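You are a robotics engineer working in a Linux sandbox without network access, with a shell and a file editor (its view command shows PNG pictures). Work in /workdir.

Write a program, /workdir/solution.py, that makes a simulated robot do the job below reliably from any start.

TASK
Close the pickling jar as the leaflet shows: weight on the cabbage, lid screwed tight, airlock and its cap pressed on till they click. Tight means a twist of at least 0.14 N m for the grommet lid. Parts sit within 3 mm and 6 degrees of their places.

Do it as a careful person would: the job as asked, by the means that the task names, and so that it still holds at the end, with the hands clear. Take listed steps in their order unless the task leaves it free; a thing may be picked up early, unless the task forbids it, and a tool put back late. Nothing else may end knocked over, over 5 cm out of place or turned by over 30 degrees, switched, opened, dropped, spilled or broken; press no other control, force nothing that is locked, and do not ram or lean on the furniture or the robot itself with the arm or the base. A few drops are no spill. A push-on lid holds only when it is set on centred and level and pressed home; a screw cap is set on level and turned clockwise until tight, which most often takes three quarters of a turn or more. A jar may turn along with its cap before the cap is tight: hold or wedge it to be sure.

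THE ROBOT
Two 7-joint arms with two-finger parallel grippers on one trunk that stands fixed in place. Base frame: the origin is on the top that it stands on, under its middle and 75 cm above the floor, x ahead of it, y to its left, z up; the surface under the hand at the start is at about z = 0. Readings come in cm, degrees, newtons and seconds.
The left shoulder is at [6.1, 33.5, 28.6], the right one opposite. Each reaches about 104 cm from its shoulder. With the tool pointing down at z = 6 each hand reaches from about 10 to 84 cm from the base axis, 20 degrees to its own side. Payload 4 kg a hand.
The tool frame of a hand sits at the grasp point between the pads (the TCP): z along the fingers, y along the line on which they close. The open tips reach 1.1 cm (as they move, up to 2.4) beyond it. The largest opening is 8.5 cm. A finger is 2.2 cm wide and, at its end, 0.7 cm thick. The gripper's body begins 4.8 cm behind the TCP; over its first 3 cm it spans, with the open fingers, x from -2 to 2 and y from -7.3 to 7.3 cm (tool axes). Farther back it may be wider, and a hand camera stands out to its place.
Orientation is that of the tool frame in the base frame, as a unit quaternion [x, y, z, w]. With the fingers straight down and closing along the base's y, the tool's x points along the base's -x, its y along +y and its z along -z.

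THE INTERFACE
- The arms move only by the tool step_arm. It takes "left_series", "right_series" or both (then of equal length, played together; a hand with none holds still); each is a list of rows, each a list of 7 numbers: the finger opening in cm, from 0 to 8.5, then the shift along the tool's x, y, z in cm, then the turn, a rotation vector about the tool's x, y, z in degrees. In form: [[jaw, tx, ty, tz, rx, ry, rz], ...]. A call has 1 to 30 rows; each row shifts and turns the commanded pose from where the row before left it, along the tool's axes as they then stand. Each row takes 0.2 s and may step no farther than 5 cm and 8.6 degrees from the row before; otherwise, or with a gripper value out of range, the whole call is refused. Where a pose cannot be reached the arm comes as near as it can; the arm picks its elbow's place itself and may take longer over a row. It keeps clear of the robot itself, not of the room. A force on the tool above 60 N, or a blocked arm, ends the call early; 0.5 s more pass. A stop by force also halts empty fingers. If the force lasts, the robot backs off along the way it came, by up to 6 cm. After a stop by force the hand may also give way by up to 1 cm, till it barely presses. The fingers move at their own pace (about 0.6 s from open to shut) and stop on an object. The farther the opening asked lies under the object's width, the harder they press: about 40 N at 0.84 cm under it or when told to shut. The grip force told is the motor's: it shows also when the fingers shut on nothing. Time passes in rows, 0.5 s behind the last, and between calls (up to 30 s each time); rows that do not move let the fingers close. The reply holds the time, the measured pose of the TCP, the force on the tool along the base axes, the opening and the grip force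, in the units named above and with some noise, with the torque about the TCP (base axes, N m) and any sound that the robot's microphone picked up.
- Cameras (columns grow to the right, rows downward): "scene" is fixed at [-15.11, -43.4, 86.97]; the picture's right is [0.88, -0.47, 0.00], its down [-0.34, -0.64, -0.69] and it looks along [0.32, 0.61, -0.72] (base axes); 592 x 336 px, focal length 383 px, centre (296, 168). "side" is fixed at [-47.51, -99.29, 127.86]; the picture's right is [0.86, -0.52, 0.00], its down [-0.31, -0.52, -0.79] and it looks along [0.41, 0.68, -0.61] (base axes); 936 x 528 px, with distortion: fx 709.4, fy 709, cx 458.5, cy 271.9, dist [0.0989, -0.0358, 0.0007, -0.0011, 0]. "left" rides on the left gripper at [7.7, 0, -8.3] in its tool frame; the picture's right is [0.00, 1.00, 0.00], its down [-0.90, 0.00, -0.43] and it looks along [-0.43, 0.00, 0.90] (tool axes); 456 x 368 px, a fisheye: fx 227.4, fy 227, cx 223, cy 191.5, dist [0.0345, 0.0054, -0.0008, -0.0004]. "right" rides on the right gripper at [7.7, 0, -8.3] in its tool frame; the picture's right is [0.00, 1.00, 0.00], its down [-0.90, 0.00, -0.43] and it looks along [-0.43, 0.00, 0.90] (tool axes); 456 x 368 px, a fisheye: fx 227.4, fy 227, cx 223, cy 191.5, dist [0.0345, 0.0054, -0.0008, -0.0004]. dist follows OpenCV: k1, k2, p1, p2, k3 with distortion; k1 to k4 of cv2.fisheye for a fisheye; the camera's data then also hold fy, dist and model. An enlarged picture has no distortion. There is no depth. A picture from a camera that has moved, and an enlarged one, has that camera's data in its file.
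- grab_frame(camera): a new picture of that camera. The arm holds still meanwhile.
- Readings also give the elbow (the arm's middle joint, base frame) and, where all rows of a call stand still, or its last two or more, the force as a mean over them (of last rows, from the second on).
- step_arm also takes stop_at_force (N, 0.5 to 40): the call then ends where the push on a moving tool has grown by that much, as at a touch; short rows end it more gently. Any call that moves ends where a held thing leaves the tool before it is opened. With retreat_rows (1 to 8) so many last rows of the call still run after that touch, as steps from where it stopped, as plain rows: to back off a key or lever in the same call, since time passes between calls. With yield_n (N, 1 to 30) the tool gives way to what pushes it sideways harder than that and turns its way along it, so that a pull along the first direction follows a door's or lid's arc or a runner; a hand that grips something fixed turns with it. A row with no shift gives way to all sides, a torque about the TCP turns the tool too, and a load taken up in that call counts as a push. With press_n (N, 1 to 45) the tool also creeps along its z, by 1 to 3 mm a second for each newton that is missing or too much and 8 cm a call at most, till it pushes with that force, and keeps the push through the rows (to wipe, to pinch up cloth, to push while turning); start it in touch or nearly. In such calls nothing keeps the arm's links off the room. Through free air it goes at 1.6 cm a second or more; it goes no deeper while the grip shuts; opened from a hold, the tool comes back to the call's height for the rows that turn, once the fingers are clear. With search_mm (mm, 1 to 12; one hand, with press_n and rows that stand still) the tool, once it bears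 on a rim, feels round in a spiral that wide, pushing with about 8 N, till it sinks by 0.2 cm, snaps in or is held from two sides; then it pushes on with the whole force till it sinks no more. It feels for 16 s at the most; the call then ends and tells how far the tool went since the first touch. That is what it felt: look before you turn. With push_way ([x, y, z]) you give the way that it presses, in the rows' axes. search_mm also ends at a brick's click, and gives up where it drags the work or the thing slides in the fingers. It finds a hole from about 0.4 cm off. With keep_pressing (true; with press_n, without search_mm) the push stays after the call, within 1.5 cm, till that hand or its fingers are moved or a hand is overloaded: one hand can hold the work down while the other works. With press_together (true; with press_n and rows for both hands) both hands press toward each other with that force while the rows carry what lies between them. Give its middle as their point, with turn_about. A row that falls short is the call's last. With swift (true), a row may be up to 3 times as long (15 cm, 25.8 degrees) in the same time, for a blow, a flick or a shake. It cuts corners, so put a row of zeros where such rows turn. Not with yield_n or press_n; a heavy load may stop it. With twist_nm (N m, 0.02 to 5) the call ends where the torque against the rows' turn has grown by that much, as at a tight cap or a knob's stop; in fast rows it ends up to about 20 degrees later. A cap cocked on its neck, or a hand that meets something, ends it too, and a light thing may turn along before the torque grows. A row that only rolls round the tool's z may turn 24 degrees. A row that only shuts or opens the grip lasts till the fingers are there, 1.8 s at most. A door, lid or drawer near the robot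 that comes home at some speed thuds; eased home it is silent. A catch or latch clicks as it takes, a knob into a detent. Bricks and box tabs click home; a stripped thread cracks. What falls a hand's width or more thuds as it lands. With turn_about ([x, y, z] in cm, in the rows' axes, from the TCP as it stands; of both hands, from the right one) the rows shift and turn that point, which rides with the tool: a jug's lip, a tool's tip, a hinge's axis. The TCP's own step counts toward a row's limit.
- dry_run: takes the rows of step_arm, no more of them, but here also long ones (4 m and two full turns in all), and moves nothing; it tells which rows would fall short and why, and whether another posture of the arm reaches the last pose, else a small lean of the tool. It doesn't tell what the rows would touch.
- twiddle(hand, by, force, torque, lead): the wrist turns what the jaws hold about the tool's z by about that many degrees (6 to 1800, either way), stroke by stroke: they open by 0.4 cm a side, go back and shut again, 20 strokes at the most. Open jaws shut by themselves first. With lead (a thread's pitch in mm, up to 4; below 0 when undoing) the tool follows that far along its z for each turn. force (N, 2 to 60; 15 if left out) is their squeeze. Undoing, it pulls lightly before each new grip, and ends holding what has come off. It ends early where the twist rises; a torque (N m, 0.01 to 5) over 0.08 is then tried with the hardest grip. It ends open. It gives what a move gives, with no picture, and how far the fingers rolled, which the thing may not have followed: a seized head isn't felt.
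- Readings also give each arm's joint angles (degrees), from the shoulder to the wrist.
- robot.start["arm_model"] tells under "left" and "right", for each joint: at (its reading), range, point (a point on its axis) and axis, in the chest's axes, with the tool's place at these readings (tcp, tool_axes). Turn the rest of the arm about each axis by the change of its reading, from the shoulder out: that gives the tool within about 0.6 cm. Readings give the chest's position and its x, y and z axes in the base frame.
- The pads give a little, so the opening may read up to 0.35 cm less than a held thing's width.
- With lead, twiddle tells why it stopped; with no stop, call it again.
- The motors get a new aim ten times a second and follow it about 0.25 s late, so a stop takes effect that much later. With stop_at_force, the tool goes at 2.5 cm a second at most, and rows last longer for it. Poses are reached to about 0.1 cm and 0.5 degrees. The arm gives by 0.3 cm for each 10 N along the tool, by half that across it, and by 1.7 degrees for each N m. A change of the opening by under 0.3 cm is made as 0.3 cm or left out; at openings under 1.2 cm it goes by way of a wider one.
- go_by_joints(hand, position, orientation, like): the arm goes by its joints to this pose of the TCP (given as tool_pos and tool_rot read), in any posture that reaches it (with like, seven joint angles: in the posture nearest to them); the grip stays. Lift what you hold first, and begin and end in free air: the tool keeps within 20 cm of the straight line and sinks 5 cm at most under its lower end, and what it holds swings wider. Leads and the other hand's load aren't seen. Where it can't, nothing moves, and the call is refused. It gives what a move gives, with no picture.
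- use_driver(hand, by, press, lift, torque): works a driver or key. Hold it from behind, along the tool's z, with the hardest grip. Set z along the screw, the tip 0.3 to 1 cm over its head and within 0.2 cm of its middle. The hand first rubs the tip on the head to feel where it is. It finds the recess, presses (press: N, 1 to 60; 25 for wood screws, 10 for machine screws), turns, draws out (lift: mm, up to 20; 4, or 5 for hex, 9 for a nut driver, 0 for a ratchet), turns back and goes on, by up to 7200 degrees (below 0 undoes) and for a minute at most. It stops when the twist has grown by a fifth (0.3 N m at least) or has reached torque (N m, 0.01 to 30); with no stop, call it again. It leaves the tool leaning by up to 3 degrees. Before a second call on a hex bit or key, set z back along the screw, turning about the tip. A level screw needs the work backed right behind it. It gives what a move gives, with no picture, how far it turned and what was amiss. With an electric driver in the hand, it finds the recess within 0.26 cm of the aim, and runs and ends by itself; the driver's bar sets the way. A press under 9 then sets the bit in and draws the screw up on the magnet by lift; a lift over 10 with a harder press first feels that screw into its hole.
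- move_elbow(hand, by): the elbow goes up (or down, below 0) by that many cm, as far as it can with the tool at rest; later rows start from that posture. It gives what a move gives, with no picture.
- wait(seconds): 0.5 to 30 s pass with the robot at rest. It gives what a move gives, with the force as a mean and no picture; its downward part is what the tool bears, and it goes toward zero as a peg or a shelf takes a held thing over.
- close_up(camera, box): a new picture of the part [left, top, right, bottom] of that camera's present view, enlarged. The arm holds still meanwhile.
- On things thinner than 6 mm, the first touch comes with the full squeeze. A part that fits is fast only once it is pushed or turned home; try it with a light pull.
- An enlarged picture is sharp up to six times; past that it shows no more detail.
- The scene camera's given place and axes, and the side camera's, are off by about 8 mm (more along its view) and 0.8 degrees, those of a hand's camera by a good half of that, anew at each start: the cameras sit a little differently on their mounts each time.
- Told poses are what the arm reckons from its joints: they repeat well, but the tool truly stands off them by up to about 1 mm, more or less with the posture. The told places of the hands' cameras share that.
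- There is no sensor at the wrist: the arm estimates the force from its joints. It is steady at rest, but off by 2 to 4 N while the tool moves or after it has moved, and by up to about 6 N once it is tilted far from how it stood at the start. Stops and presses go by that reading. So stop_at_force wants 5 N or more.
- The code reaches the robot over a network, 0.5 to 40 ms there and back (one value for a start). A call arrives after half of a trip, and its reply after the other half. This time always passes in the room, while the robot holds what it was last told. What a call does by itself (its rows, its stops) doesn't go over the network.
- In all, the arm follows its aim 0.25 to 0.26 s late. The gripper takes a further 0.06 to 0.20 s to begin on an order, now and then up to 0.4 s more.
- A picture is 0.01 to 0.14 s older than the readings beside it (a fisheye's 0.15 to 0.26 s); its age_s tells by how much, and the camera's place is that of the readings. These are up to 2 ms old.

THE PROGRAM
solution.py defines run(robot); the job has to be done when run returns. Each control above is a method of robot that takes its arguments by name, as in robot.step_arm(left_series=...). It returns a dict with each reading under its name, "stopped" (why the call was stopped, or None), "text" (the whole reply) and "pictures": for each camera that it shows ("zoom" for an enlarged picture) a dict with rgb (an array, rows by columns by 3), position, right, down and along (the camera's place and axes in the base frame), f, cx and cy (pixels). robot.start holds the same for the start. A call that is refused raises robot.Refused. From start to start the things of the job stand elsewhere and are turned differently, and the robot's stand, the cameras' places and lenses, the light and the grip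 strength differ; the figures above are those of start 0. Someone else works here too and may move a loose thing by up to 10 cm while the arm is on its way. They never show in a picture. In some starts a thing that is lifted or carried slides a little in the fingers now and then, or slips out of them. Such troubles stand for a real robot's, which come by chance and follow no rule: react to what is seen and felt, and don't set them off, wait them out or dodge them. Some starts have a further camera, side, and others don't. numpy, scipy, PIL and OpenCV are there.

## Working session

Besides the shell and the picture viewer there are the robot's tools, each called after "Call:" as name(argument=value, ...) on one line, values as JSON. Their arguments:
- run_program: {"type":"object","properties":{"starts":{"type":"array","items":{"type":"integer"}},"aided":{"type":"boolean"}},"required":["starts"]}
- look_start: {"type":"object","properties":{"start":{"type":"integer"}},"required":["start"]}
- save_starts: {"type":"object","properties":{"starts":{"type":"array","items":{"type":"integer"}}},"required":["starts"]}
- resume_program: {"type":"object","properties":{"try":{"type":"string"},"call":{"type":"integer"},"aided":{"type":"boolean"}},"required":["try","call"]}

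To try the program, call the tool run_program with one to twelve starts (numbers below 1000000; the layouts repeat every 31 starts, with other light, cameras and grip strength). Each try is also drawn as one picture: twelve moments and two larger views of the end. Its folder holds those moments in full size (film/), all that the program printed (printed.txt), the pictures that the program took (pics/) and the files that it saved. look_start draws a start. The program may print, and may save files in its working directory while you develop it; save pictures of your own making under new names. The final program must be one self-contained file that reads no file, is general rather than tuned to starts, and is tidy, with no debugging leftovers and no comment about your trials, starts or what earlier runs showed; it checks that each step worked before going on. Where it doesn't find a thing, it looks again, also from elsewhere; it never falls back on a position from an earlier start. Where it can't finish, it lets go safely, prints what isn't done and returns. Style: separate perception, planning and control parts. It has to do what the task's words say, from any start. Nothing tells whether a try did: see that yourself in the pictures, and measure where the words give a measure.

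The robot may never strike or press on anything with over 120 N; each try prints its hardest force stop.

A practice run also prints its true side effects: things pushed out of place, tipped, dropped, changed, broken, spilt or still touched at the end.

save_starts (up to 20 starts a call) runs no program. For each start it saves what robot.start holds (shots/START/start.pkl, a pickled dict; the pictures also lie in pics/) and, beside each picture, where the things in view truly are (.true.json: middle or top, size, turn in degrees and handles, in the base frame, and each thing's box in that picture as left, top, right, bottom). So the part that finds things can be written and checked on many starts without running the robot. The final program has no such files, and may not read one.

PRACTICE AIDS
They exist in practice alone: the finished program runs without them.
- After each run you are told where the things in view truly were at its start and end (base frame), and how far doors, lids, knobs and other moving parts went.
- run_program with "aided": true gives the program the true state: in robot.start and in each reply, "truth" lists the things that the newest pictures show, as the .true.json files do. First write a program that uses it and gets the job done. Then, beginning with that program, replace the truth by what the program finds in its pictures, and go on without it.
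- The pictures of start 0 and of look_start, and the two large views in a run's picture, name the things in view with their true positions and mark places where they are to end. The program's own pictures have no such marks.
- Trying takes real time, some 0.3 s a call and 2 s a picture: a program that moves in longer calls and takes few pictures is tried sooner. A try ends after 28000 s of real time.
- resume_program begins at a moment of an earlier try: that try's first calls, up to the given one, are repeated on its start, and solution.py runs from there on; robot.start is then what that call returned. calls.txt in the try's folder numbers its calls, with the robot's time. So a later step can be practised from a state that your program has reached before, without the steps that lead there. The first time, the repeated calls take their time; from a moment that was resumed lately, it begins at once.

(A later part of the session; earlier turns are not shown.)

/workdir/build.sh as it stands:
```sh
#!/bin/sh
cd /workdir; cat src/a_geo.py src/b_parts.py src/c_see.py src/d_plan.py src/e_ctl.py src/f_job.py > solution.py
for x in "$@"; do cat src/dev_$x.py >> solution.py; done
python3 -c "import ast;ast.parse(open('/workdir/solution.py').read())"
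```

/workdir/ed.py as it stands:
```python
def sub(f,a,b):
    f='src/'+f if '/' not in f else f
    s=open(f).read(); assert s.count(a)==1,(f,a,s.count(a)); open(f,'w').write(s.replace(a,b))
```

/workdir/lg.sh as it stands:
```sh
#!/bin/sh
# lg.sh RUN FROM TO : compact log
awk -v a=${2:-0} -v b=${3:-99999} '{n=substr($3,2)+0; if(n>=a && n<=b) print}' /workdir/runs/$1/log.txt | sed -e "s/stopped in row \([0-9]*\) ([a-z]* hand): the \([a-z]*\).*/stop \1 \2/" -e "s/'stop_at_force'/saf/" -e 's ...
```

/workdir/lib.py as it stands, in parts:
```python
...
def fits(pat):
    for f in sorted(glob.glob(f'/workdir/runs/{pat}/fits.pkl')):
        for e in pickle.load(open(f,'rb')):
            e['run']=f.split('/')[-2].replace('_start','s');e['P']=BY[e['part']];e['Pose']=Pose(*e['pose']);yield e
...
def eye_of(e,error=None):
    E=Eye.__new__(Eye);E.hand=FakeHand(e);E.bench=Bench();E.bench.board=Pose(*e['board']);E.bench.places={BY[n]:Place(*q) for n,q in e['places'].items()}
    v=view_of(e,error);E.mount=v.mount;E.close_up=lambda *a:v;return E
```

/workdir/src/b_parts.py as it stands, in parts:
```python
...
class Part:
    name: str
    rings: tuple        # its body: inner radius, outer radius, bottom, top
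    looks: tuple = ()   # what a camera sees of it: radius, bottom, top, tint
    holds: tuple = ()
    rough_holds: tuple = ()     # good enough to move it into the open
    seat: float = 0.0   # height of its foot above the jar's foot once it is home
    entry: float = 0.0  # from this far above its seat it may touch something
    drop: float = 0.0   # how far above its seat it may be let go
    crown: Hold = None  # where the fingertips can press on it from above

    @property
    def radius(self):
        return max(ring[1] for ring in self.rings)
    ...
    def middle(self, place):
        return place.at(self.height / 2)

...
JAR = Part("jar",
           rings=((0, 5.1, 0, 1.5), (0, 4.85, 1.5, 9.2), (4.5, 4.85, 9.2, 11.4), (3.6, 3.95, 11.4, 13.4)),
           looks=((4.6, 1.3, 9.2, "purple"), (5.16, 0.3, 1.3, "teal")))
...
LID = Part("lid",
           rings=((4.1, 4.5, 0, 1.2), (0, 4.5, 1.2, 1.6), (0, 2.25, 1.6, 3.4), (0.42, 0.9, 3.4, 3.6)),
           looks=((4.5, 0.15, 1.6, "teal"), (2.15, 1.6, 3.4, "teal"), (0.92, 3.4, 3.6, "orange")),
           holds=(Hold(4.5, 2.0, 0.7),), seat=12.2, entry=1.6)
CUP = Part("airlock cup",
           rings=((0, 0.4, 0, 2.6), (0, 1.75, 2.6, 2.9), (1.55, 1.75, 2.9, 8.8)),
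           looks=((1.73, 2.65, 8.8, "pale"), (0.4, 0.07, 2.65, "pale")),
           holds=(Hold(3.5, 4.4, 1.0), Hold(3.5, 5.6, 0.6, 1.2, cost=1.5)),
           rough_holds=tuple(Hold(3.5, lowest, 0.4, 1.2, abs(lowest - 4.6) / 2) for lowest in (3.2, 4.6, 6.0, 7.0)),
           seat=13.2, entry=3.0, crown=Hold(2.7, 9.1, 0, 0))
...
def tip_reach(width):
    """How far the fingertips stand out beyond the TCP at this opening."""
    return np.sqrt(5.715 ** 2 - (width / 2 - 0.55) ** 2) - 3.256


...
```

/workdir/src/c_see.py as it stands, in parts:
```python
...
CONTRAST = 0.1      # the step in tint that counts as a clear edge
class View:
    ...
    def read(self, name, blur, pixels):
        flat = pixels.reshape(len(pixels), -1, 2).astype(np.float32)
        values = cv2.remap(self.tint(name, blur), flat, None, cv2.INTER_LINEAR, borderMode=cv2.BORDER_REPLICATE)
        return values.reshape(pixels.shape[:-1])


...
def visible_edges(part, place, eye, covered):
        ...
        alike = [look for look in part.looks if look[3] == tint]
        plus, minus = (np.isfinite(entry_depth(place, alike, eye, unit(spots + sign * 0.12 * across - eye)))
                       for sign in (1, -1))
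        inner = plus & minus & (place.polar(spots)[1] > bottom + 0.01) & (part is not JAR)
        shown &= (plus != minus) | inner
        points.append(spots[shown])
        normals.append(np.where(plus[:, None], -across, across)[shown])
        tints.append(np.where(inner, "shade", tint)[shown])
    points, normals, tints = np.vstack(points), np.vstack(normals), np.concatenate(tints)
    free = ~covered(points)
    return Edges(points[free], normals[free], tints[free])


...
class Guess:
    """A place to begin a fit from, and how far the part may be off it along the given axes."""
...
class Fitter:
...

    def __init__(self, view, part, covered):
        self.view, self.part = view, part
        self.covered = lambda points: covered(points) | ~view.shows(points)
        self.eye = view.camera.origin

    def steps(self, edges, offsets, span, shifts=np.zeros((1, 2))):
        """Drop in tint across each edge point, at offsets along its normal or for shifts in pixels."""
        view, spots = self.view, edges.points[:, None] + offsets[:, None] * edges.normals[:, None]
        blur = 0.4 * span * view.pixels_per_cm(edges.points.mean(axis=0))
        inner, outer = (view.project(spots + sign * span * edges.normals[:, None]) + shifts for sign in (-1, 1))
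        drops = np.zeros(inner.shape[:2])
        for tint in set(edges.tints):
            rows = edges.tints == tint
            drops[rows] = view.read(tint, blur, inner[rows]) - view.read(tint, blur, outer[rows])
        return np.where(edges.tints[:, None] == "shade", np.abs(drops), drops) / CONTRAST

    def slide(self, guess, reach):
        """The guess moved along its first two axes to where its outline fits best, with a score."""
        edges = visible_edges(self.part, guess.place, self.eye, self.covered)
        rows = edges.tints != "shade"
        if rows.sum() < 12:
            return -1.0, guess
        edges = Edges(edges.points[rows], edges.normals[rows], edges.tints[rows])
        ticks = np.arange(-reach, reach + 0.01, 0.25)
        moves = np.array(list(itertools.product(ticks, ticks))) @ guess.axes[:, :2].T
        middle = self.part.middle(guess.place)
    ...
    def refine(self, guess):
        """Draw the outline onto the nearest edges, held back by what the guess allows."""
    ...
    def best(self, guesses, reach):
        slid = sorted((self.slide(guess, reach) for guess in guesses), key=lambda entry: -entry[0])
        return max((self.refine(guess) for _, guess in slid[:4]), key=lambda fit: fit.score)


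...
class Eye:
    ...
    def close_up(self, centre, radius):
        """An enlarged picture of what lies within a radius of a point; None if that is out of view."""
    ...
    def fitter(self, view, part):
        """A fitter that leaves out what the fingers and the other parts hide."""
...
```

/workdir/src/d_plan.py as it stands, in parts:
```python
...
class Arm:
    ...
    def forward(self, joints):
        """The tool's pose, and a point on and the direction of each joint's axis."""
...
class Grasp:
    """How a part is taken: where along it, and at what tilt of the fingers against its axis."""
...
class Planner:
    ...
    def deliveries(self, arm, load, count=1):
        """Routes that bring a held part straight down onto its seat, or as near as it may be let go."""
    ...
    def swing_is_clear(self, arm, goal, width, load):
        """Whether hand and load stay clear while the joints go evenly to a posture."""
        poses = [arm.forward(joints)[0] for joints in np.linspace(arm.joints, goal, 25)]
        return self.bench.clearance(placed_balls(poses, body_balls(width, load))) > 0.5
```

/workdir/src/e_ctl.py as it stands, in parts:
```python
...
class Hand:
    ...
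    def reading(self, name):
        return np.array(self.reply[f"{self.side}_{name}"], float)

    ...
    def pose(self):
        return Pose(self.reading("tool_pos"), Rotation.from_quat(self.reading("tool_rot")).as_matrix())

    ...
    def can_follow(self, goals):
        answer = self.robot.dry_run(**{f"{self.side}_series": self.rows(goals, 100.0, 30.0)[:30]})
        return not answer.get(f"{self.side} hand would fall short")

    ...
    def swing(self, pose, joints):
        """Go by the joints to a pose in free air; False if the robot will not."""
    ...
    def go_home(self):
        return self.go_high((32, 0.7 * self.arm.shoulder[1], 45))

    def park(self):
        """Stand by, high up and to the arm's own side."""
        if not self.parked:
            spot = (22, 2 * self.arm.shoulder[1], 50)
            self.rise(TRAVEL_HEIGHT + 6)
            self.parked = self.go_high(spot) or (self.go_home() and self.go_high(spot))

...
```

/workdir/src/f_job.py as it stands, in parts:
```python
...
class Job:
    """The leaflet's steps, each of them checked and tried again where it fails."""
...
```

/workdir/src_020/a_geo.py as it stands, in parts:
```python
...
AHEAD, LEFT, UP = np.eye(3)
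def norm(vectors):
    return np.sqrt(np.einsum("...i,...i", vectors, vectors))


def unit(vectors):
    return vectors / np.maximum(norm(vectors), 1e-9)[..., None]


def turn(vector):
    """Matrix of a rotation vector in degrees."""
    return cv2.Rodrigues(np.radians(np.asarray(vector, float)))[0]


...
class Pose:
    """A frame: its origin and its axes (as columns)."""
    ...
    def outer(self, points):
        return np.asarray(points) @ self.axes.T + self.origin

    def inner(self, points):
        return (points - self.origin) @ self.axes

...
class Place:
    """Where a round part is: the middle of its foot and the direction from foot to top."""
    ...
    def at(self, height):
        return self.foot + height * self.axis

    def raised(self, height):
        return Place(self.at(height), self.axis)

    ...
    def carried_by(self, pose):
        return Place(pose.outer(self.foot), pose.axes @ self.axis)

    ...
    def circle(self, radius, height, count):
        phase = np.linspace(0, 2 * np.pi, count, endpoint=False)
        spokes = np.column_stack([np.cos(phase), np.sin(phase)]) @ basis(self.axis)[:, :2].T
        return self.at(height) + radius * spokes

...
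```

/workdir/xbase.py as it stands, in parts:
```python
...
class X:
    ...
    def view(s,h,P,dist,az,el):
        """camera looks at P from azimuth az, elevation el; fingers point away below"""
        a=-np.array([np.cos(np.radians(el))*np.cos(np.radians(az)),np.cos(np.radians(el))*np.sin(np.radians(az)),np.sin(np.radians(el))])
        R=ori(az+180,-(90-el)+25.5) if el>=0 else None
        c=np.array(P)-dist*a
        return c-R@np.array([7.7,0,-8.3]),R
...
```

```bash
cd /workdir && cat t2.py; cat > src/dev_x1.py <<'E'

def run(robot):
    np.set_printoptions(precision=0,suppress=True,linewidth=200)
    J=Job(robot);b=J.bench
    b.board=Pose(np.array([25.5,3,0.]),np.eye(3));b.places[JAR]=Place(np.array([22,2,1.1]),UP)
    J.left.park();rng=np.random.default_rng(1);log=open('log.txt','w')
    def go(h,j):
        return h.swing(h.arm.forward(j)[0],j)
    for h in (J.right,):
      for tilt in (-90,-81,-65,-55,-45,45,55,65,81,90):
        load=Grasp(CUP,CUP.holds[0],tilt).load();h.go_home()
        for r in J.planner.deliveries(h.arm,load,4):
            h.go_home();j0=h.arm.joints.copy()
            clear=J.planner.swing_is_clear(h.arm,r.joints,4.5,load)
            ok=clear and h.swing(r.lead[0],r.joints);res=[]
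            if clear and not ok:
                for s in (.25,.5,.75,1):
                    res.append(go(h,j0+s*(r.joints-j0)))
            print(h.side,tilt,'%.1f'%r.cost,r.joints,r.lead[0].origin,'clear',clear,'ok',ok,res,'dev',h.arm.joints-r.joints,'follow',h.can_follow(r.lead+r.poses[1:]) if ok or res[-1:]==[True] else None,file=log,flush=True)
            if not h.go_home():
                j1=h.arm.joints.copy();print('   home refused',[go(h,j1+s*(j0-j1)) for s in (.25,.5,.75,1)],file=log,flush=True)
E
./build.sh x1
```

```text
from lib import *
PL=pickle.load(open('places.pkl','rb'));st=pickle.load(open('shots/0/start.pkl','rb'))
def solve(b,parts=(WEIGHT,LID,CUP,BELL,CAP)):
    arms=[(Arm(st,'right'),0),(Arm(st,'left'),1.5)];P=Planner(b);out=[];ok=True
    for p in(WEIGHT,LID,CUP,BELL,CAP):
        if p in parts:
            t=time.time();r=P.to_the_jar(arms,p);tag=''
            if not r: tag='RELOC ';r=P.into_the_open(arms,p)
            if r:
                g,ro=r[0];out.append('%s %s%s t%d%s%s c%.1f %.0fs'%(p.name[-4:],tag,ro.arm.side[0],g.tilt,'*' if g.hold.cost else '','k%d'%g.skew if g.skew else '',ro.cost,time.time()-t))
            else: ok=False;out.append(p.name+' NONE %.0fs %s %s'%(time.time()-t,p.middle(b.places[p]),b.places[p].axis))
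        b.places[p]=b.places[JAR].raised(p.seat)
        if p is LID and p in parts:
            r=P.from_above(arms,LID,LID.holds[0],(150,90,45)); out.append('stroke %s t%d %d c%.1f'%(r[0][2].arm.side[0],r[0][0].tilt,r[0][1],r[0][2].cost) if r else 'NOSTROKE')
    return ok,' | '.join(out)
def bench_of(name):
    b=Bench();b.places={p:Place(*PL[name][n]) for p,n in NAMES.items()};b.places[JAR]=Place(np.array([*b.places[JAR].foot[:2],1.1]),UP)
    b.board=Pose(np.array([*(b.places[JAR].foot[:2]+[3.5,1]),0]),np.eye(3));return b
if __name__=='__main__':
  for name in PL:
    if len(sys.argv)>1 and name.split('s')[1] not in sys.argv[1:]: continue
    print(name,solve(bench_of(name))[1],flush=True)
```

Call:
run_program(starts=[45])

```text
start 45: the program ran to its end; ended at 442 s after 108 calls; force stops 0; side effects: none; picture: runs/024_start45/film.png
truly, at the start (base frame, cm): pickling jar middle [22.0, 2.0, 7.8], turned -90.0 degrees; pickle weight middle [32.0, -18.2, 2.9], turned -88.0 degrees; float bell middle [9.3, 10.3, 1.0], turned 84.0 degrees; grommet lid middle [34.8, 12.5, 2.9], turned 94.0 degrees; airlock cup middle [12.7, 2.8, 2.8], turned 80.0 degrees; vent cap middle [12.4, -7.5, 2.1], turned 166.0 degrees; nutcracker lever middle [40.8, 60.0, 19.6], turned to -95.0 degrees (shut -95.0, open 0.0); pickling leaflet middle [50.5, 3.0, 13.3], turned -90.0 degrees; masa ball middle [50.1, 29.9, 3.3]; pastry dough middle [57.1, 44.0, 3.3]; masa ball middle [59.1, 28.9, 3.3]; pickling board middle [25.5, 3.0, 2.1], turned -90.0 degrees; bean jug middle [47.0, -27.1, 4.3], turned -90.0 degrees; pastry board middle [57.0, 40.0, 0.8], turned 180.0 degrees; butter churn crank middle [72.0, 63.1, 23.7], turned to -0.0 degrees (shut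 0.0, open 360.0)
truly, at the end (base frame, cm): pickling jar middle [22.0, 2.0, 7.8], turned -90.0 degrees; pickle weight middle [32.0, -18.2, 2.9], turned -88.0 degrees; float bell middle [9.3, 10.3, 1.0], turned 84.0 degrees; grommet lid middle [34.8, 12.5, 2.9], turned 94.0 degrees; airlock cup middle [12.7, 2.8, 2.8], turned 80.0 degrees; vent cap middle [12.4, -7.5, 2.1], turned 166.0 degrees; cherry stoner plunger middle [27.0, 79.0, 18.7], slid to -0.0 (shut 0.0, open 3.4); nutcracker lever middle [40.8, 60.0, 19.6], turned to -95.0 degrees (shut -95.0, open 0.0); bean jug middle [47.0, -27.1, 4.3], turned -90.0 degrees
truly, parts that move: nutcracker lever turns from -95 (shut) to 0 (open) degrees: -95 at the start, -95 to -95 on the way, -95 at the end; butter churn crank turns from 0 (shut) to 360 (open) degrees: -0 at the start, -0 to -0 on the way, -0 at the end; cherry stoner plunger slides from 0 (shut) to 34 (open) mm: -0 at the start, -0 to -0 on the way, -0 at the end
```

```bash
cd /workdir && cat runs/024_start45/log.txt
```

```text
right -90 1.8 [ 12.  19.   0. 123. -76. 101. -36.] [23.  1. 44.] clear True ok True [] dev [-1.  0. -1. -0.  0.  0. -0.] follow True
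right -81 1.8 [ 13.  15.   0. 121. -72.  95. -42.] [23.  1. 42.] clear True ok True [] dev [ 2. -0.  3.  0. -0.  1.  0.] follow True
right -65 1.8 [ 18.   9.   0. 116. -63.  85. -53.] [23.  1. 39.] clear True ok True [] dev [ 2.  0.  2. -0.  0.  1.  0.] follow True
right -65 2.3 [ 23.  20.  -0. 100. -55.  98. -51.] [23.  1. 39.] clear True ok True [] dev [-0. -0.  0. -0.  0.  0.  0.] follow True
right -55 1.1 [ 26.  17.   0.  99. -49.  92. -55.] [23.  1. 37.] clear True ok True [] dev [-0.  0. -0. -0.  0.  0.  0.] follow True
right -55 1.5 [101.  23.   0.  91.  45.  99.  52.] [21.  2. 37.] clear True ok True [] dev [-2.  0. -3. -0.  1.  1. -0.] follow True
right -55 1.7 [ 22.   6.  -0. 114. -56.  79. -61.] [23.  1. 37.] clear True ok True [] dev [ 1. -0.  1.  0. -0.  0.  0.] follow True
right -55 1.7 [ 32.  27.  -0.  84. -42. 105. -50.] [23.  2. 37.] clear True ok True [] dev [-0. -0. -0.  0.  0. -0.  0.] follow True
right -45 0.7 [97. 19.  0. 91. 39. 93. 57.] [21.  2. 36.] clear True ok True [] dev [-2.  0. -2. -0.  0.  1. -0.] follow True
right -45 1.0 [ 31.  14.   0.  99. -42.  87. -61.] [23.  1. 36.] clear True ok True [] dev [-0. -0. -0. -0.  0.  0.  0.] follow True
right -45 1.3 [ 36.  23.  -0.  85. -36.  99. -53.] [23.  2. 36.] clear True ok True [] dev [-0.  0.  0.  0. -0.  0.  0.] follow True
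right -45 1.4 [ 92.  28.   0.  78.  33. 105.  48.] [21.  3. 36.] clear True ok True [] dev [-1.  0. -2. -0.  1.  1. -0.] follow True
right 45 0.6 [ 31.  14.   0.  99. -42.  87. 119.] [23.  1. 36.] clear True ok True [] dev [-3.  0. -4. -0.  1. -1. -1.] follow True
right 45 0.8 [ 36.  23.  -0.  85. -36.  99. 127.] [23.  2. 36.] clear True ok True [] dev [ 1. -0.  1.  0. -0.  0.  0.] follow True
right 45 1.1 [ 29.   4.   0. 111. -48.  73. 109.] [22.  1. 36.] clear True ok True [] dev [-1. -0. -1. -0.  0.  0. -0.] follow True
right 45 1.1 [  97.   19.   -0.   91.   39.   93. -123.] [21.  2. 36.] clear True ok True [] dev [-0.  0. -0. -0.  0.  0.  0.] follow True
right 55 0.6 [ 26.  18.  -0. 101. -49.  90. 127.] [23.  1. 35.] clear True ok True [] dev [-1.  0. -2.  0.  0. -0. -0.] follow True
right 55 1.2 [ 32.  28.  -0.  86. -42. 103. 132.] [23.  2. 35.] clear True ok True [] dev [-2.  0. -3.  0.  1. -1. -1.] follow True
right 55 1.3 [ 22.   7.   0. 116. -56.  77. 122.] [23.  1. 35.] clear True ok True [] dev [-2. -0. -2. -0.  0. -0. -0.] follow True
right 55 1.9 [ 101.   24.    0.   93.   45.   97. -130.] [21.  2. 35.] clear True ok True [] dev [-0.  0.  0. -0.  0. -0.  0.] follow True
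right 65 1.6 [ 18.  13.  -0. 120. -63.  82. 134.] [23.  1. 35.] clear True ok True [] dev [-1. -0. -2. -0.  0. -0. -0.] follow True
right 65 1.7 [ 23.  23.  -0. 104. -54.  94. 135.] [23.  1. 35.] clear True ok True [] dev [-2.  0. -3.  0.  1. -1. -0.] follow True
right 81 2.1 [ 13.  20.  -0. 124. 109. -92. -34.] [23.  1. 38.] clear True ok True [] dev [-3.  0. -3. -0.  0.  1. -0.] follow True
right 90 2.1 [ 12.  25.  -0. 126. 106. -98. -27.] [23.  1. 39.] clear True ok True [] dev [-3. -0. -3. -0.  0.  1. -0.] follow True
```

```bash
cd /workdir && ./lg.sh 023_start3 165 200 220 | grep -v "move err"; sed -n 175,192p runs/023_start3/calls.txt | cut -c1-330; sed -n 279,284p runs/023_start45/calls.txt | cut -c1-330
```

```text
 276.9 326 #168 fit see airlock cup q0.97 s0.87 [10.98 23.95 2.79] t89.4 err [ 0.02 -0.04 0.04] true tilt 90 r [71, 27, -4, 112, -6, 35, 38]
 282.5 330 #171 step 12 {saf: 6.0} [13.13, 17.2, 4.59] F [0.3, -0.3, 1.1] T 0.03 w 4.67 
 283.6 331 #172 grip right airlock cup 3.4 [13.13 17.23 4.59]
 286.0 336 #175 fit held airlock cup q1.00 s0.91 [10.97 23.99 8.69] t89.4 err [ 0.01 0. -0.06] true tilt 90 r [78, 35, -2, 99, -4, 39, 31]
 286.0 336 #175 viewpoint lid 0.0s None
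 291.4 345 #179 fit see lid q1.00 s0.80 [22.11 2.21 13.31] t0.1 err [0.11 0.01 0.01] true tilt 0 offjar [0. 0.] r [52, 27, -14, 77, 7, 76, 114]
 293.1 348 #181 REFUSED go_by_joints it found no way there; nothing moved
 293.1 348 #181 swing with load False
 296.1 352 #182 swing with load True
 296.1 352 #183 REFUSED go_by_joints it found no way there; nothing moved
 296.1 352 #183 swing with load False
 296.1 352 #184 REFUSED go_by_joints it found no way there; nothing moved
 296.1 352 #184 swing with load False
 296.1 352 #184 enter failed [22.95 0.56 25.91]
 296.1 352 #184 TROUBLE the arm cannot bring the airlock cup to the jar
 296.1 353 #184 viewpoint lid 0.0s None
 299.6 357 #185 swing with load True
 302.2 362 #189 fit see lid q1.00 s0.79 [22.09 2.2 13.31] t0.1 err [0.09 0.01 0.01] true tilt 0 offjar [0. 0.] r [59, 26, -2, 77, 1, 76, 119]
 303.9 364 #191 REFUSED go_by_joints it found no way there; nothing moved
 303.9 364 #191 swing with load False
 306.7 368 #192 swing with load True
 306.7 368 #193 REFUSED go_by_joints it found no way there; nothing moved
 306.7 368 #193 swing with load False
 306.7 369 #194 REFUSED go_by_joints it found no way there; nothing moved
 306.7 369 #194 swing with load False
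 306.7 369 #194 enter failed [23.01 0.61 25.91]
 306.7 369 #194 TROUBLE the arm cannot bring the airlock cup to the jar
 306.7 369 #194 viewpoint lid 0.0s None
 310.3 374 #195 swing with load True
 312.9 379 #199 fit see lid q1.00 s0.79 [22.07 2.23 13.31] t0.1 err [0.07 0.03 0.01] true tilt 0 offjar [0. 0.] r [58, 26, -3, 77, 1, 76, 119]
175 286.1 s close_up
176 286.6 s dry_run
177 290.4 s step_arm
178 291.4 s wait
179 291.4 s close_up
180 293.1 s step_arm
181 296.1 s go_by_joints
182 299.6 s go_by_joints
183 299.6 s dry_run
184 301.2 s step_arm
185 302.2 s wait
186 302.2 s close_up
187 303.9 s step_arm
188 306.7 s go_by_joints
189 310.3 s go_by_joints
190 310.4 s dry_run
191 311.9 s step_arm
192 312.9 s wait
279 474.6 s go_by_joints
280 477.1 s go_by_joints
281 479.2 s go_by_joints
282 480.2 s wait
283 480.3 s grab_frame
284 480.3 s close_up
```

```bash
cd /workdir && ls shots | tr '\n' ' '; cat > src/dev_x1.py <<'E'

def run(robot):
    import pickle
    np.set_printoptions(precision=0,suppress=True,linewidth=200)
    now=robot.start
    class R:
        start={**pickle.load(open('/workdir/shots/3/start.pkl','rb')),**{k:v for k,v in now.items() if k!='pictures'}};Refused=robot.Refused
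        def __getattr__(s,n): return getattr(robot,n)
    J=Job(R());b=J.bench;h=J.right;h.jaw=2.5;h.arm.joints=h.reading('joint angles')
    b.board=Pose(np.array([25.5,3,0.]),np.eye(3));b.places[JAR]=Place(np.array([22,2.2,1.1]),UP);b.places[LID]=b.places[JAR].raised(LID.seat)
    log=open('log.txt','w')
    def go(h,j):
        return h.swing(h.arm.forward(j)[0],j)
    print(h.pose.origin,h.width,h.arm.joints,file=log)
    for tilt in (-81,-90,-65,-55,55):
        load=Grasp(CUP,CUP.holds[1],tilt).load();h.go_home()
        for r in J.planner.deliveries(h.arm,load,2):
            h.go_home();j0=h.arm.joints.copy()
            clear=J.planner.swing_is_clear(h.arm,r.joints,4.5,load)
            ok=clear and h.swing(r.lead[0],r.joints);res=[]
            if clear and not ok:
                for s in (.25,.5,.75,1):
                    res.append(go(h,j0+s*(r.joints-j0)))
            print(h.side,tilt,'%.1f'%r.cost,r.joints,r.lead[0].origin,'clear',clear,'ok',ok,res,'dev',h.arm.joints-r.joints,'follow',h.can_follow(r.lead+r.poses[1:]) if ok or res[-1:]==[True] else None,h.width,file=log,flush=True)
            if not h.go_home():
                j1=h.arm.joints.copy();print('   home refused',[go(h,j1+s*(j0-j1)) for s in (.25,.5,.75,1)],file=log,flush=True)
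E
./build.sh x1
```

```text
0 1 10 11 12 13 14 15 16 17 18 19 2 3 4 5 6 7 8 9 
```

Call:
resume_program(try="023_start3", call=181)

```text
start 3: the program ran to its end; ended at 467 s after 77 calls; force stops 0; side effects: pk lock is still touched; picture: runs/025_start3/film.png
truly, at the start (base frame, cm): pickling jar middle [22.0, 2.0, 7.8], turned -90.0 degrees; pickle weight middle [29.0, -17.9, 2.9], turned 27.0 degrees; float bell middle [21.3, -13.5, 3.7], turned -121.0 degrees; grommet lid middle [27.8, 15.5, 2.9], turned 119.0 degrees; airlock cup middle [12.3, 19.8, 2.8], turned -75.0 degrees; vent cap middle [13.1, -17.1, 2.1], turned 50.0 degrees; pickling leaflet middle [50.6, 2.0, 13.3], turned -90.0 degrees; bean jug middle [47.0, -27.1, 4.3], turned -90.0 degrees; masa ball middle [50.1, 29.9, 3.3]; pickling board middle [25.5, 3.0, 2.1], turned -90.0 degrees
truly, at the end (base frame, cm): pickling jar middle [22.0, 2.2, 7.8], turned -95.0 degrees; pickle weight middle [22.0, 2.0, 12.1], turned 42.0 degrees; float bell middle [21.3, -13.5, 3.7], turned -121.0 degrees; grommet lid middle [22.0, 2.2, 15.1], turned -48.0 degrees; airlock cup middle [29.6, -23.1, 42.9], turned -179.0 degrees; vent cap middle [13.1, -17.1, 2.1], turned 50.0 degrees; cherry stoner plunger middle [27.0, 79.0, 18.7], slid to -0.0 (shut 0.0, open 3.4); nutcracker lever middle [40.8, 60.0, 19.6], turned to -95.0 degrees (shut -95.0, open 0.0); bean jug middle [47.0, -27.1, 4.3], turned -90.0 degrees
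truly, parts that move: cherry stoner plunger slides from 0 (shut) to 34 (open) mm: -0 at the start, -0 to -0 on the way, -0 at the end; nutcracker lever turns from -95 (shut) to 0 (open) degrees: -95 at the start, -95 to -95 on the way, -95 at the end
```

```bash
cd /workdir && cat runs/025_start3/log.txt
```

```text
[ 32. -23.  45.] 3.4 [ 21.  -4.   0.  84.   0. 100. 159.]
right -81 1.8 [ 13.  15.   0. 120. -71.  96. -43.] [23.  1. 42.] clear True ok False [True, True, True, True] dev [ 1. -0.  1.  0. -0.  0.  0.] follow True 3.4
   home refused [True, True, True, True]
right -90 1.8 [ 12.  19.  -0. 123. -76. 101. -36.] [23.  1. 44.] clear True ok False [True, True, True, True] dev [-0.  0. -0.  0.  0.  0.  0.] follow True 3.35
   home refused [True, True, True, True]
right -65 1.8 [ 17.   9.   0. 116. -62.  86. -53.] [23.  1. 39.] clear True ok False [True, True, True, True] dev [ 2. -0.  2.  0. -0.  0.  1.] follow True 3.35
   home refused [True, True, True, True]
right -65 2.1 [ 23.  21.   0. 100. -55.  98. -51.] [23.  1. 39.] clear True ok False [True, True, True, True] dev [ 1. -0.  2.  0. -0.  0.  1.] follow True 3.35
   home refused [True, True, True, True]
right -55 1.0 [ 26.  17.   0.  99. -49.  92. -55.] [23.  1. 37.] clear True ok False [True, True, True, True] dev [-0. -0. -0.  0.  0. -0. -0.] follow True 3.35
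   home refused [True, True, True, True]
right -55 1.5 [102.  23.  -0.  90.  45. 100.  52.] [21.  3. 37.] clear True ok True [] dev [-3.  0. -4. -0.  1.  1. -1.] follow True 3.35
right 55 0.6 [ 26.  18.  -0. 101. -49.  90. 127.] [23.  1. 35.] clear True ok True [] dev [-2.  0. -2. -0.  1. -0. -0.] follow True 3.35
right 55 1.2 [ 32.  28.  -0.  85. -42. 103. 132.] [23.  2. 35.] clear True ok True [] dev [-3.  0. -4.  0.  1. -1. -1.] follow True 3.35
```

```bash
cd /workdir && cp -r src src_023 && cat ed.py
python3 - <<'E'
import ed
ed.sub('src/b_parts.py','''    holds: tuple = ()
''','''    marks: tuple = ()   # dark lines drawn round it: radius, height
    holds: tuple = ()
''')
ed.sub('src/b_parts.py','''(0.4, 0.07, 2.65, "pale")),
''','''(0.4, 0.07, 2.65, "pale")), marks=((1.75, 5.55),),
''')
ed.sub('src/c_see.py','''    points, normals, tints = np.vstack(points), np.vstack(normals), np.concatenate(tints)
''','''    for radius, height in part.marks:
        spots = place.circle(radius, height, 72)
        spokes, rays = unit(spots - place.at(height)), unit(spots - eye)
        shown = np.sum(spokes * rays, axis=1) < -0.25
        points.append(spots[shown])
        normals.append(unit(np.cross(rays, np.cross(place.axis, spokes)))[shown])
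        tints.append(np.full(shown.sum(), "line"))
    points, normals, tints = np.vstack(points), np.vstack(normals), np.concatenate(tints)
''')
ed.sub('src/c_see.py','''        drops = np.zeros(inner.shape[:2])
        for tint in set(edges.tints):
            rows = edges.tints == tint
            drops[rows] = view.read(tint, blur, inner[rows]) - view.read(tint, blur, outer[rows])
        return np.where(edges.tints[:, None] == "shade", np.abs(drops), drops) / CONTRAST
''','''        drops = np.zeros(inner.shape[:2])
        for tint in set(edges.tints):
            rows = edges.tints == tint
            sides = [view.read("shade" if tint == "line" else tint, blur, side[rows]) for side in (inner, outer)]
            if tint == "line":
                drops[rows] = np.minimum(*sides) - view.read("shade", blur, (inner[rows] + outer[rows]) / 2)
            elif tint == "shade":
                drops[rows] = np.abs(sides[0] - sides[1])
            else:
                drops[rows] = sides[0] - sides[1]
                if self.cluttered:
                    change = view.read("shade", blur, inner[rows]) - view.read("shade", blur, outer[rows])
                    drops[rows] = np.maximum(drops[rows], np.abs(change))
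        return drops / CONTRAST
''')
ed.sub('src/c_see.py','''    def __init__(self, view, part, covered):
        self.view, self.part = view, part
''','''    cluttered=False
    def __init__(self, view, part, covered):
        self.view, self.part = view, part
''')
E
cat > t12.py <<'E'
from lib import *
import lib
ims=[]
for e in fits('02[0-3]*'):
    if e['tag']=='held' and e['P'] is CUP:
        E=eye_of(e);v=E.close_up();t=e['truth'] if isinstance(e['truth'],dict) else None
        if t is None: continue
        pose,load=E.hand.pose,E.hand.load;F=E.fitter(v,CUP);place=load.place.carried_by(pose);axes=pose.axes[:,[0,2,1]]
        out=[]
        for cl in(False,True):
            F.cluttered=cl
            f=F.refine(Guess(place,axes,(.25,.25,.04),(1,1,3)))
            pivot,gs=pose.outer((0,0,tip_reach(load.width)-.8)),[]
            for sw in(0,7,-7,15,-15,25,-25,40,-40):
                R=turn(sw*pose.axes[:,1]);gs.append(Guess(Place(pivot+R@(place.foot-pivot),R@place.axis),axes,(1,1,.04),(2,2,10)))
            g=F.best(gs,1.5)
            out+=['q%.2f s%.2f e%.2f dt%3.0f'%(x.quality,x.score,norm(CUP.middle(x.place)-t['centre']),x.place.tilt-t['tilt']) for x in(f,g)]
        print(e['run'],e['n'],'prior e%.2f dt%3.0f |'%(norm(CUP.middle(place)-t['centre']),place.tilt-t['tilt']),' | '.join(out))
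E
python3 t12.py
```

```text
def sub(f,a,b):
    f='src/'+f if '/' not in f else f
    s=open(f).read(); assert s.count(a)==1,(f,a,s.count(a)); open(f,'w').write(s.replace(a,b))
023s3 175 prior e0.07 dt -1 | q0.98 s0.87 e0.03 dt  1 | q0.98 s0.87 e0.03 dt  1 | q0.98 s0.87 e0.03 dt  1 | q0.98 s0.87 e0.03 dt  1
023s44 180 prior e0.02 dt -1 | q0.80 s0.65 e0.04 dt -0 | q0.87 s0.63 e0.03 dt -1 | q0.98 s0.88 e0.09 dt -0 | q0.98 s0.88 e0.10 dt -0
023s44 189 prior e0.08 dt -4 | q0.90 s0.79 e0.06 dt -0 | q0.92 s0.79 e0.05 dt -0 | q0.92 s0.80 e0.06 dt -0 | q0.92 s0.82 e0.56 dt -1
023s45 227 prior e0.16 dt -1 | q0.97 s0.86 e0.09 dt -0 | q0.99 s0.87 e0.10 dt -0 | q0.99 s0.90 e0.09 dt -0 | q1.00 s0.89 e0.10 dt -0
023s45 235 prior e0.08 dt  0 | q0.92 s0.80 e0.13 dt  0 | q0.91 s0.81 e0.15 dt  0 | q0.92 s0.79 e0.13 dt  0 | q0.92 s0.80 e0.15 dt  0
023s47 197 prior e0.14 dt -1 | q0.99 s0.90 e0.10 dt  1 | q0.99 s0.90 e0.11 dt  1 | q0.99 s0.90 e0.10 dt  1 | q0.99 s0.90 e0.11 dt  1
023s47 209 prior e0.13 dt -1 | q0.58 s0.56 e0.13 dt -1 | q0.58 s0.56 e0.15 dt -1 | q0.95 s0.80 e0.11 dt -0 | q0.95 s0.80 e0.11 dt -0
023s47 212 prior e2.45 dt-40 | q0.47 s0.35 e2.39 dt-40 | q0.72 s0.54 e1.33 dt-22 | q0.61 s0.35 e2.48 dt-36 | q0.84 s0.62 e0.93 dt-18
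023s47 215 prior e3.66 dt-31 | q0.60 s0.38 e3.32 dt-27 | q0.59 s0.44 e2.92 dt-29 | q0.66 s0.43 e3.34 dt-26 | q0.70 s0.43 e3.41 dt -5
023s47 229 prior e2.91 dt-27 | q0.53 s0.38 e2.88 dt-25 | q0.69 s0.47 e1.97 dt-24 | q0.64 s0.39 e2.99 dt-24 | q0.76 s0.54 e2.04 dt-22
023s47 232 prior e1.90 dt-29 | q0.78 s0.54 e1.85 dt-29 | q0.78 s0.55 e1.69 dt-28 | q0.79 s0.59 e1.82 dt-29 | q0.82 s0.58 e1.09 dt-10
023s47 247 prior e1.82 dt-30 | q0.75 s0.51 e1.77 dt-30 | q0.76 s0.53 e1.69 dt-29 | q0.79 s0.57 e1.73 dt-30 | q0.84 s0.58 e0.98 dt -9
023s47 262 prior e1.62 dt-32 | q0.75 s0.51 e1.64 dt-32 | q0.80 s0.68 e0.11 dt -0 | q0.79 s0.55 e1.64 dt-32 | q0.77 s0.50 e2.19 dt  4
023s47 277 prior e1.67 dt-33 | q0.77 s0.50 e1.74 dt-32 | q0.78 s0.57 e0.27 dt -3 | q0.80 s0.54 e1.67 dt-32 | q0.84 s0.57 e1.32 dt -4
023s47 292 prior e1.60 dt-33 | q0.76 s0.48 e1.68 dt-33 | q0.82 s0.67 e0.15 dt -0 | q0.80 s0.56 e1.67 dt-32 | q0.79 s0.56 e1.71 dt-32
023s47 295 prior e0.30 dt  0 | q0.65 s0.53 e0.18 dt  0 | q0.64 s0.53 e0.16 dt  1 | q0.97 s0.70 e0.14 dt  1 | q0.97 s0.71 e0.12 dt  1
023s47 298 prior e3.45 dt-21 | q0.00 s0.00 e3.45 dt-21 | q0.00 s0.00 e3.45 dt-21 | q0.00 s0.00 e3.45 dt-21 | q0.00 s0.00 e3.45 dt-21
023s8 198 prior e0.10 dt -0 | q0.98 s0.86 e0.07 dt  1 | q0.98 s0.86 e0.07 dt  1 | q0.99 s0.88 e0.07 dt  1 | q0.99 s0.87 e0.07 dt  1
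023s8 209 prior e0.54 dt -5 | q0.65 s0.48 e0.07 dt -3 | q0.55 s0.45 e1.07 dt  4 | q0.97 s0.74 e0.14 dt -1 | q0.96 s0.77 e0.82 dt  3
023s9 180 prior e0.09 dt  1 | q0.80 s0.65 e0.04 dt  1 | q0.79 s0.66 e0.04 dt  0 | q0.91 s0.78 e0.05 dt -0 | q0.91 s0.78 e0.06 dt -0
023s9 189 prior e0.04 dt  0 | q0.99 s0.90 e0.04 dt  1 | q0.99 s0.90 e0.04 dt  1 | q0.99 s0.90 e0.04 dt  1 | q0.99 s0.90 e0.05 dt  1
```

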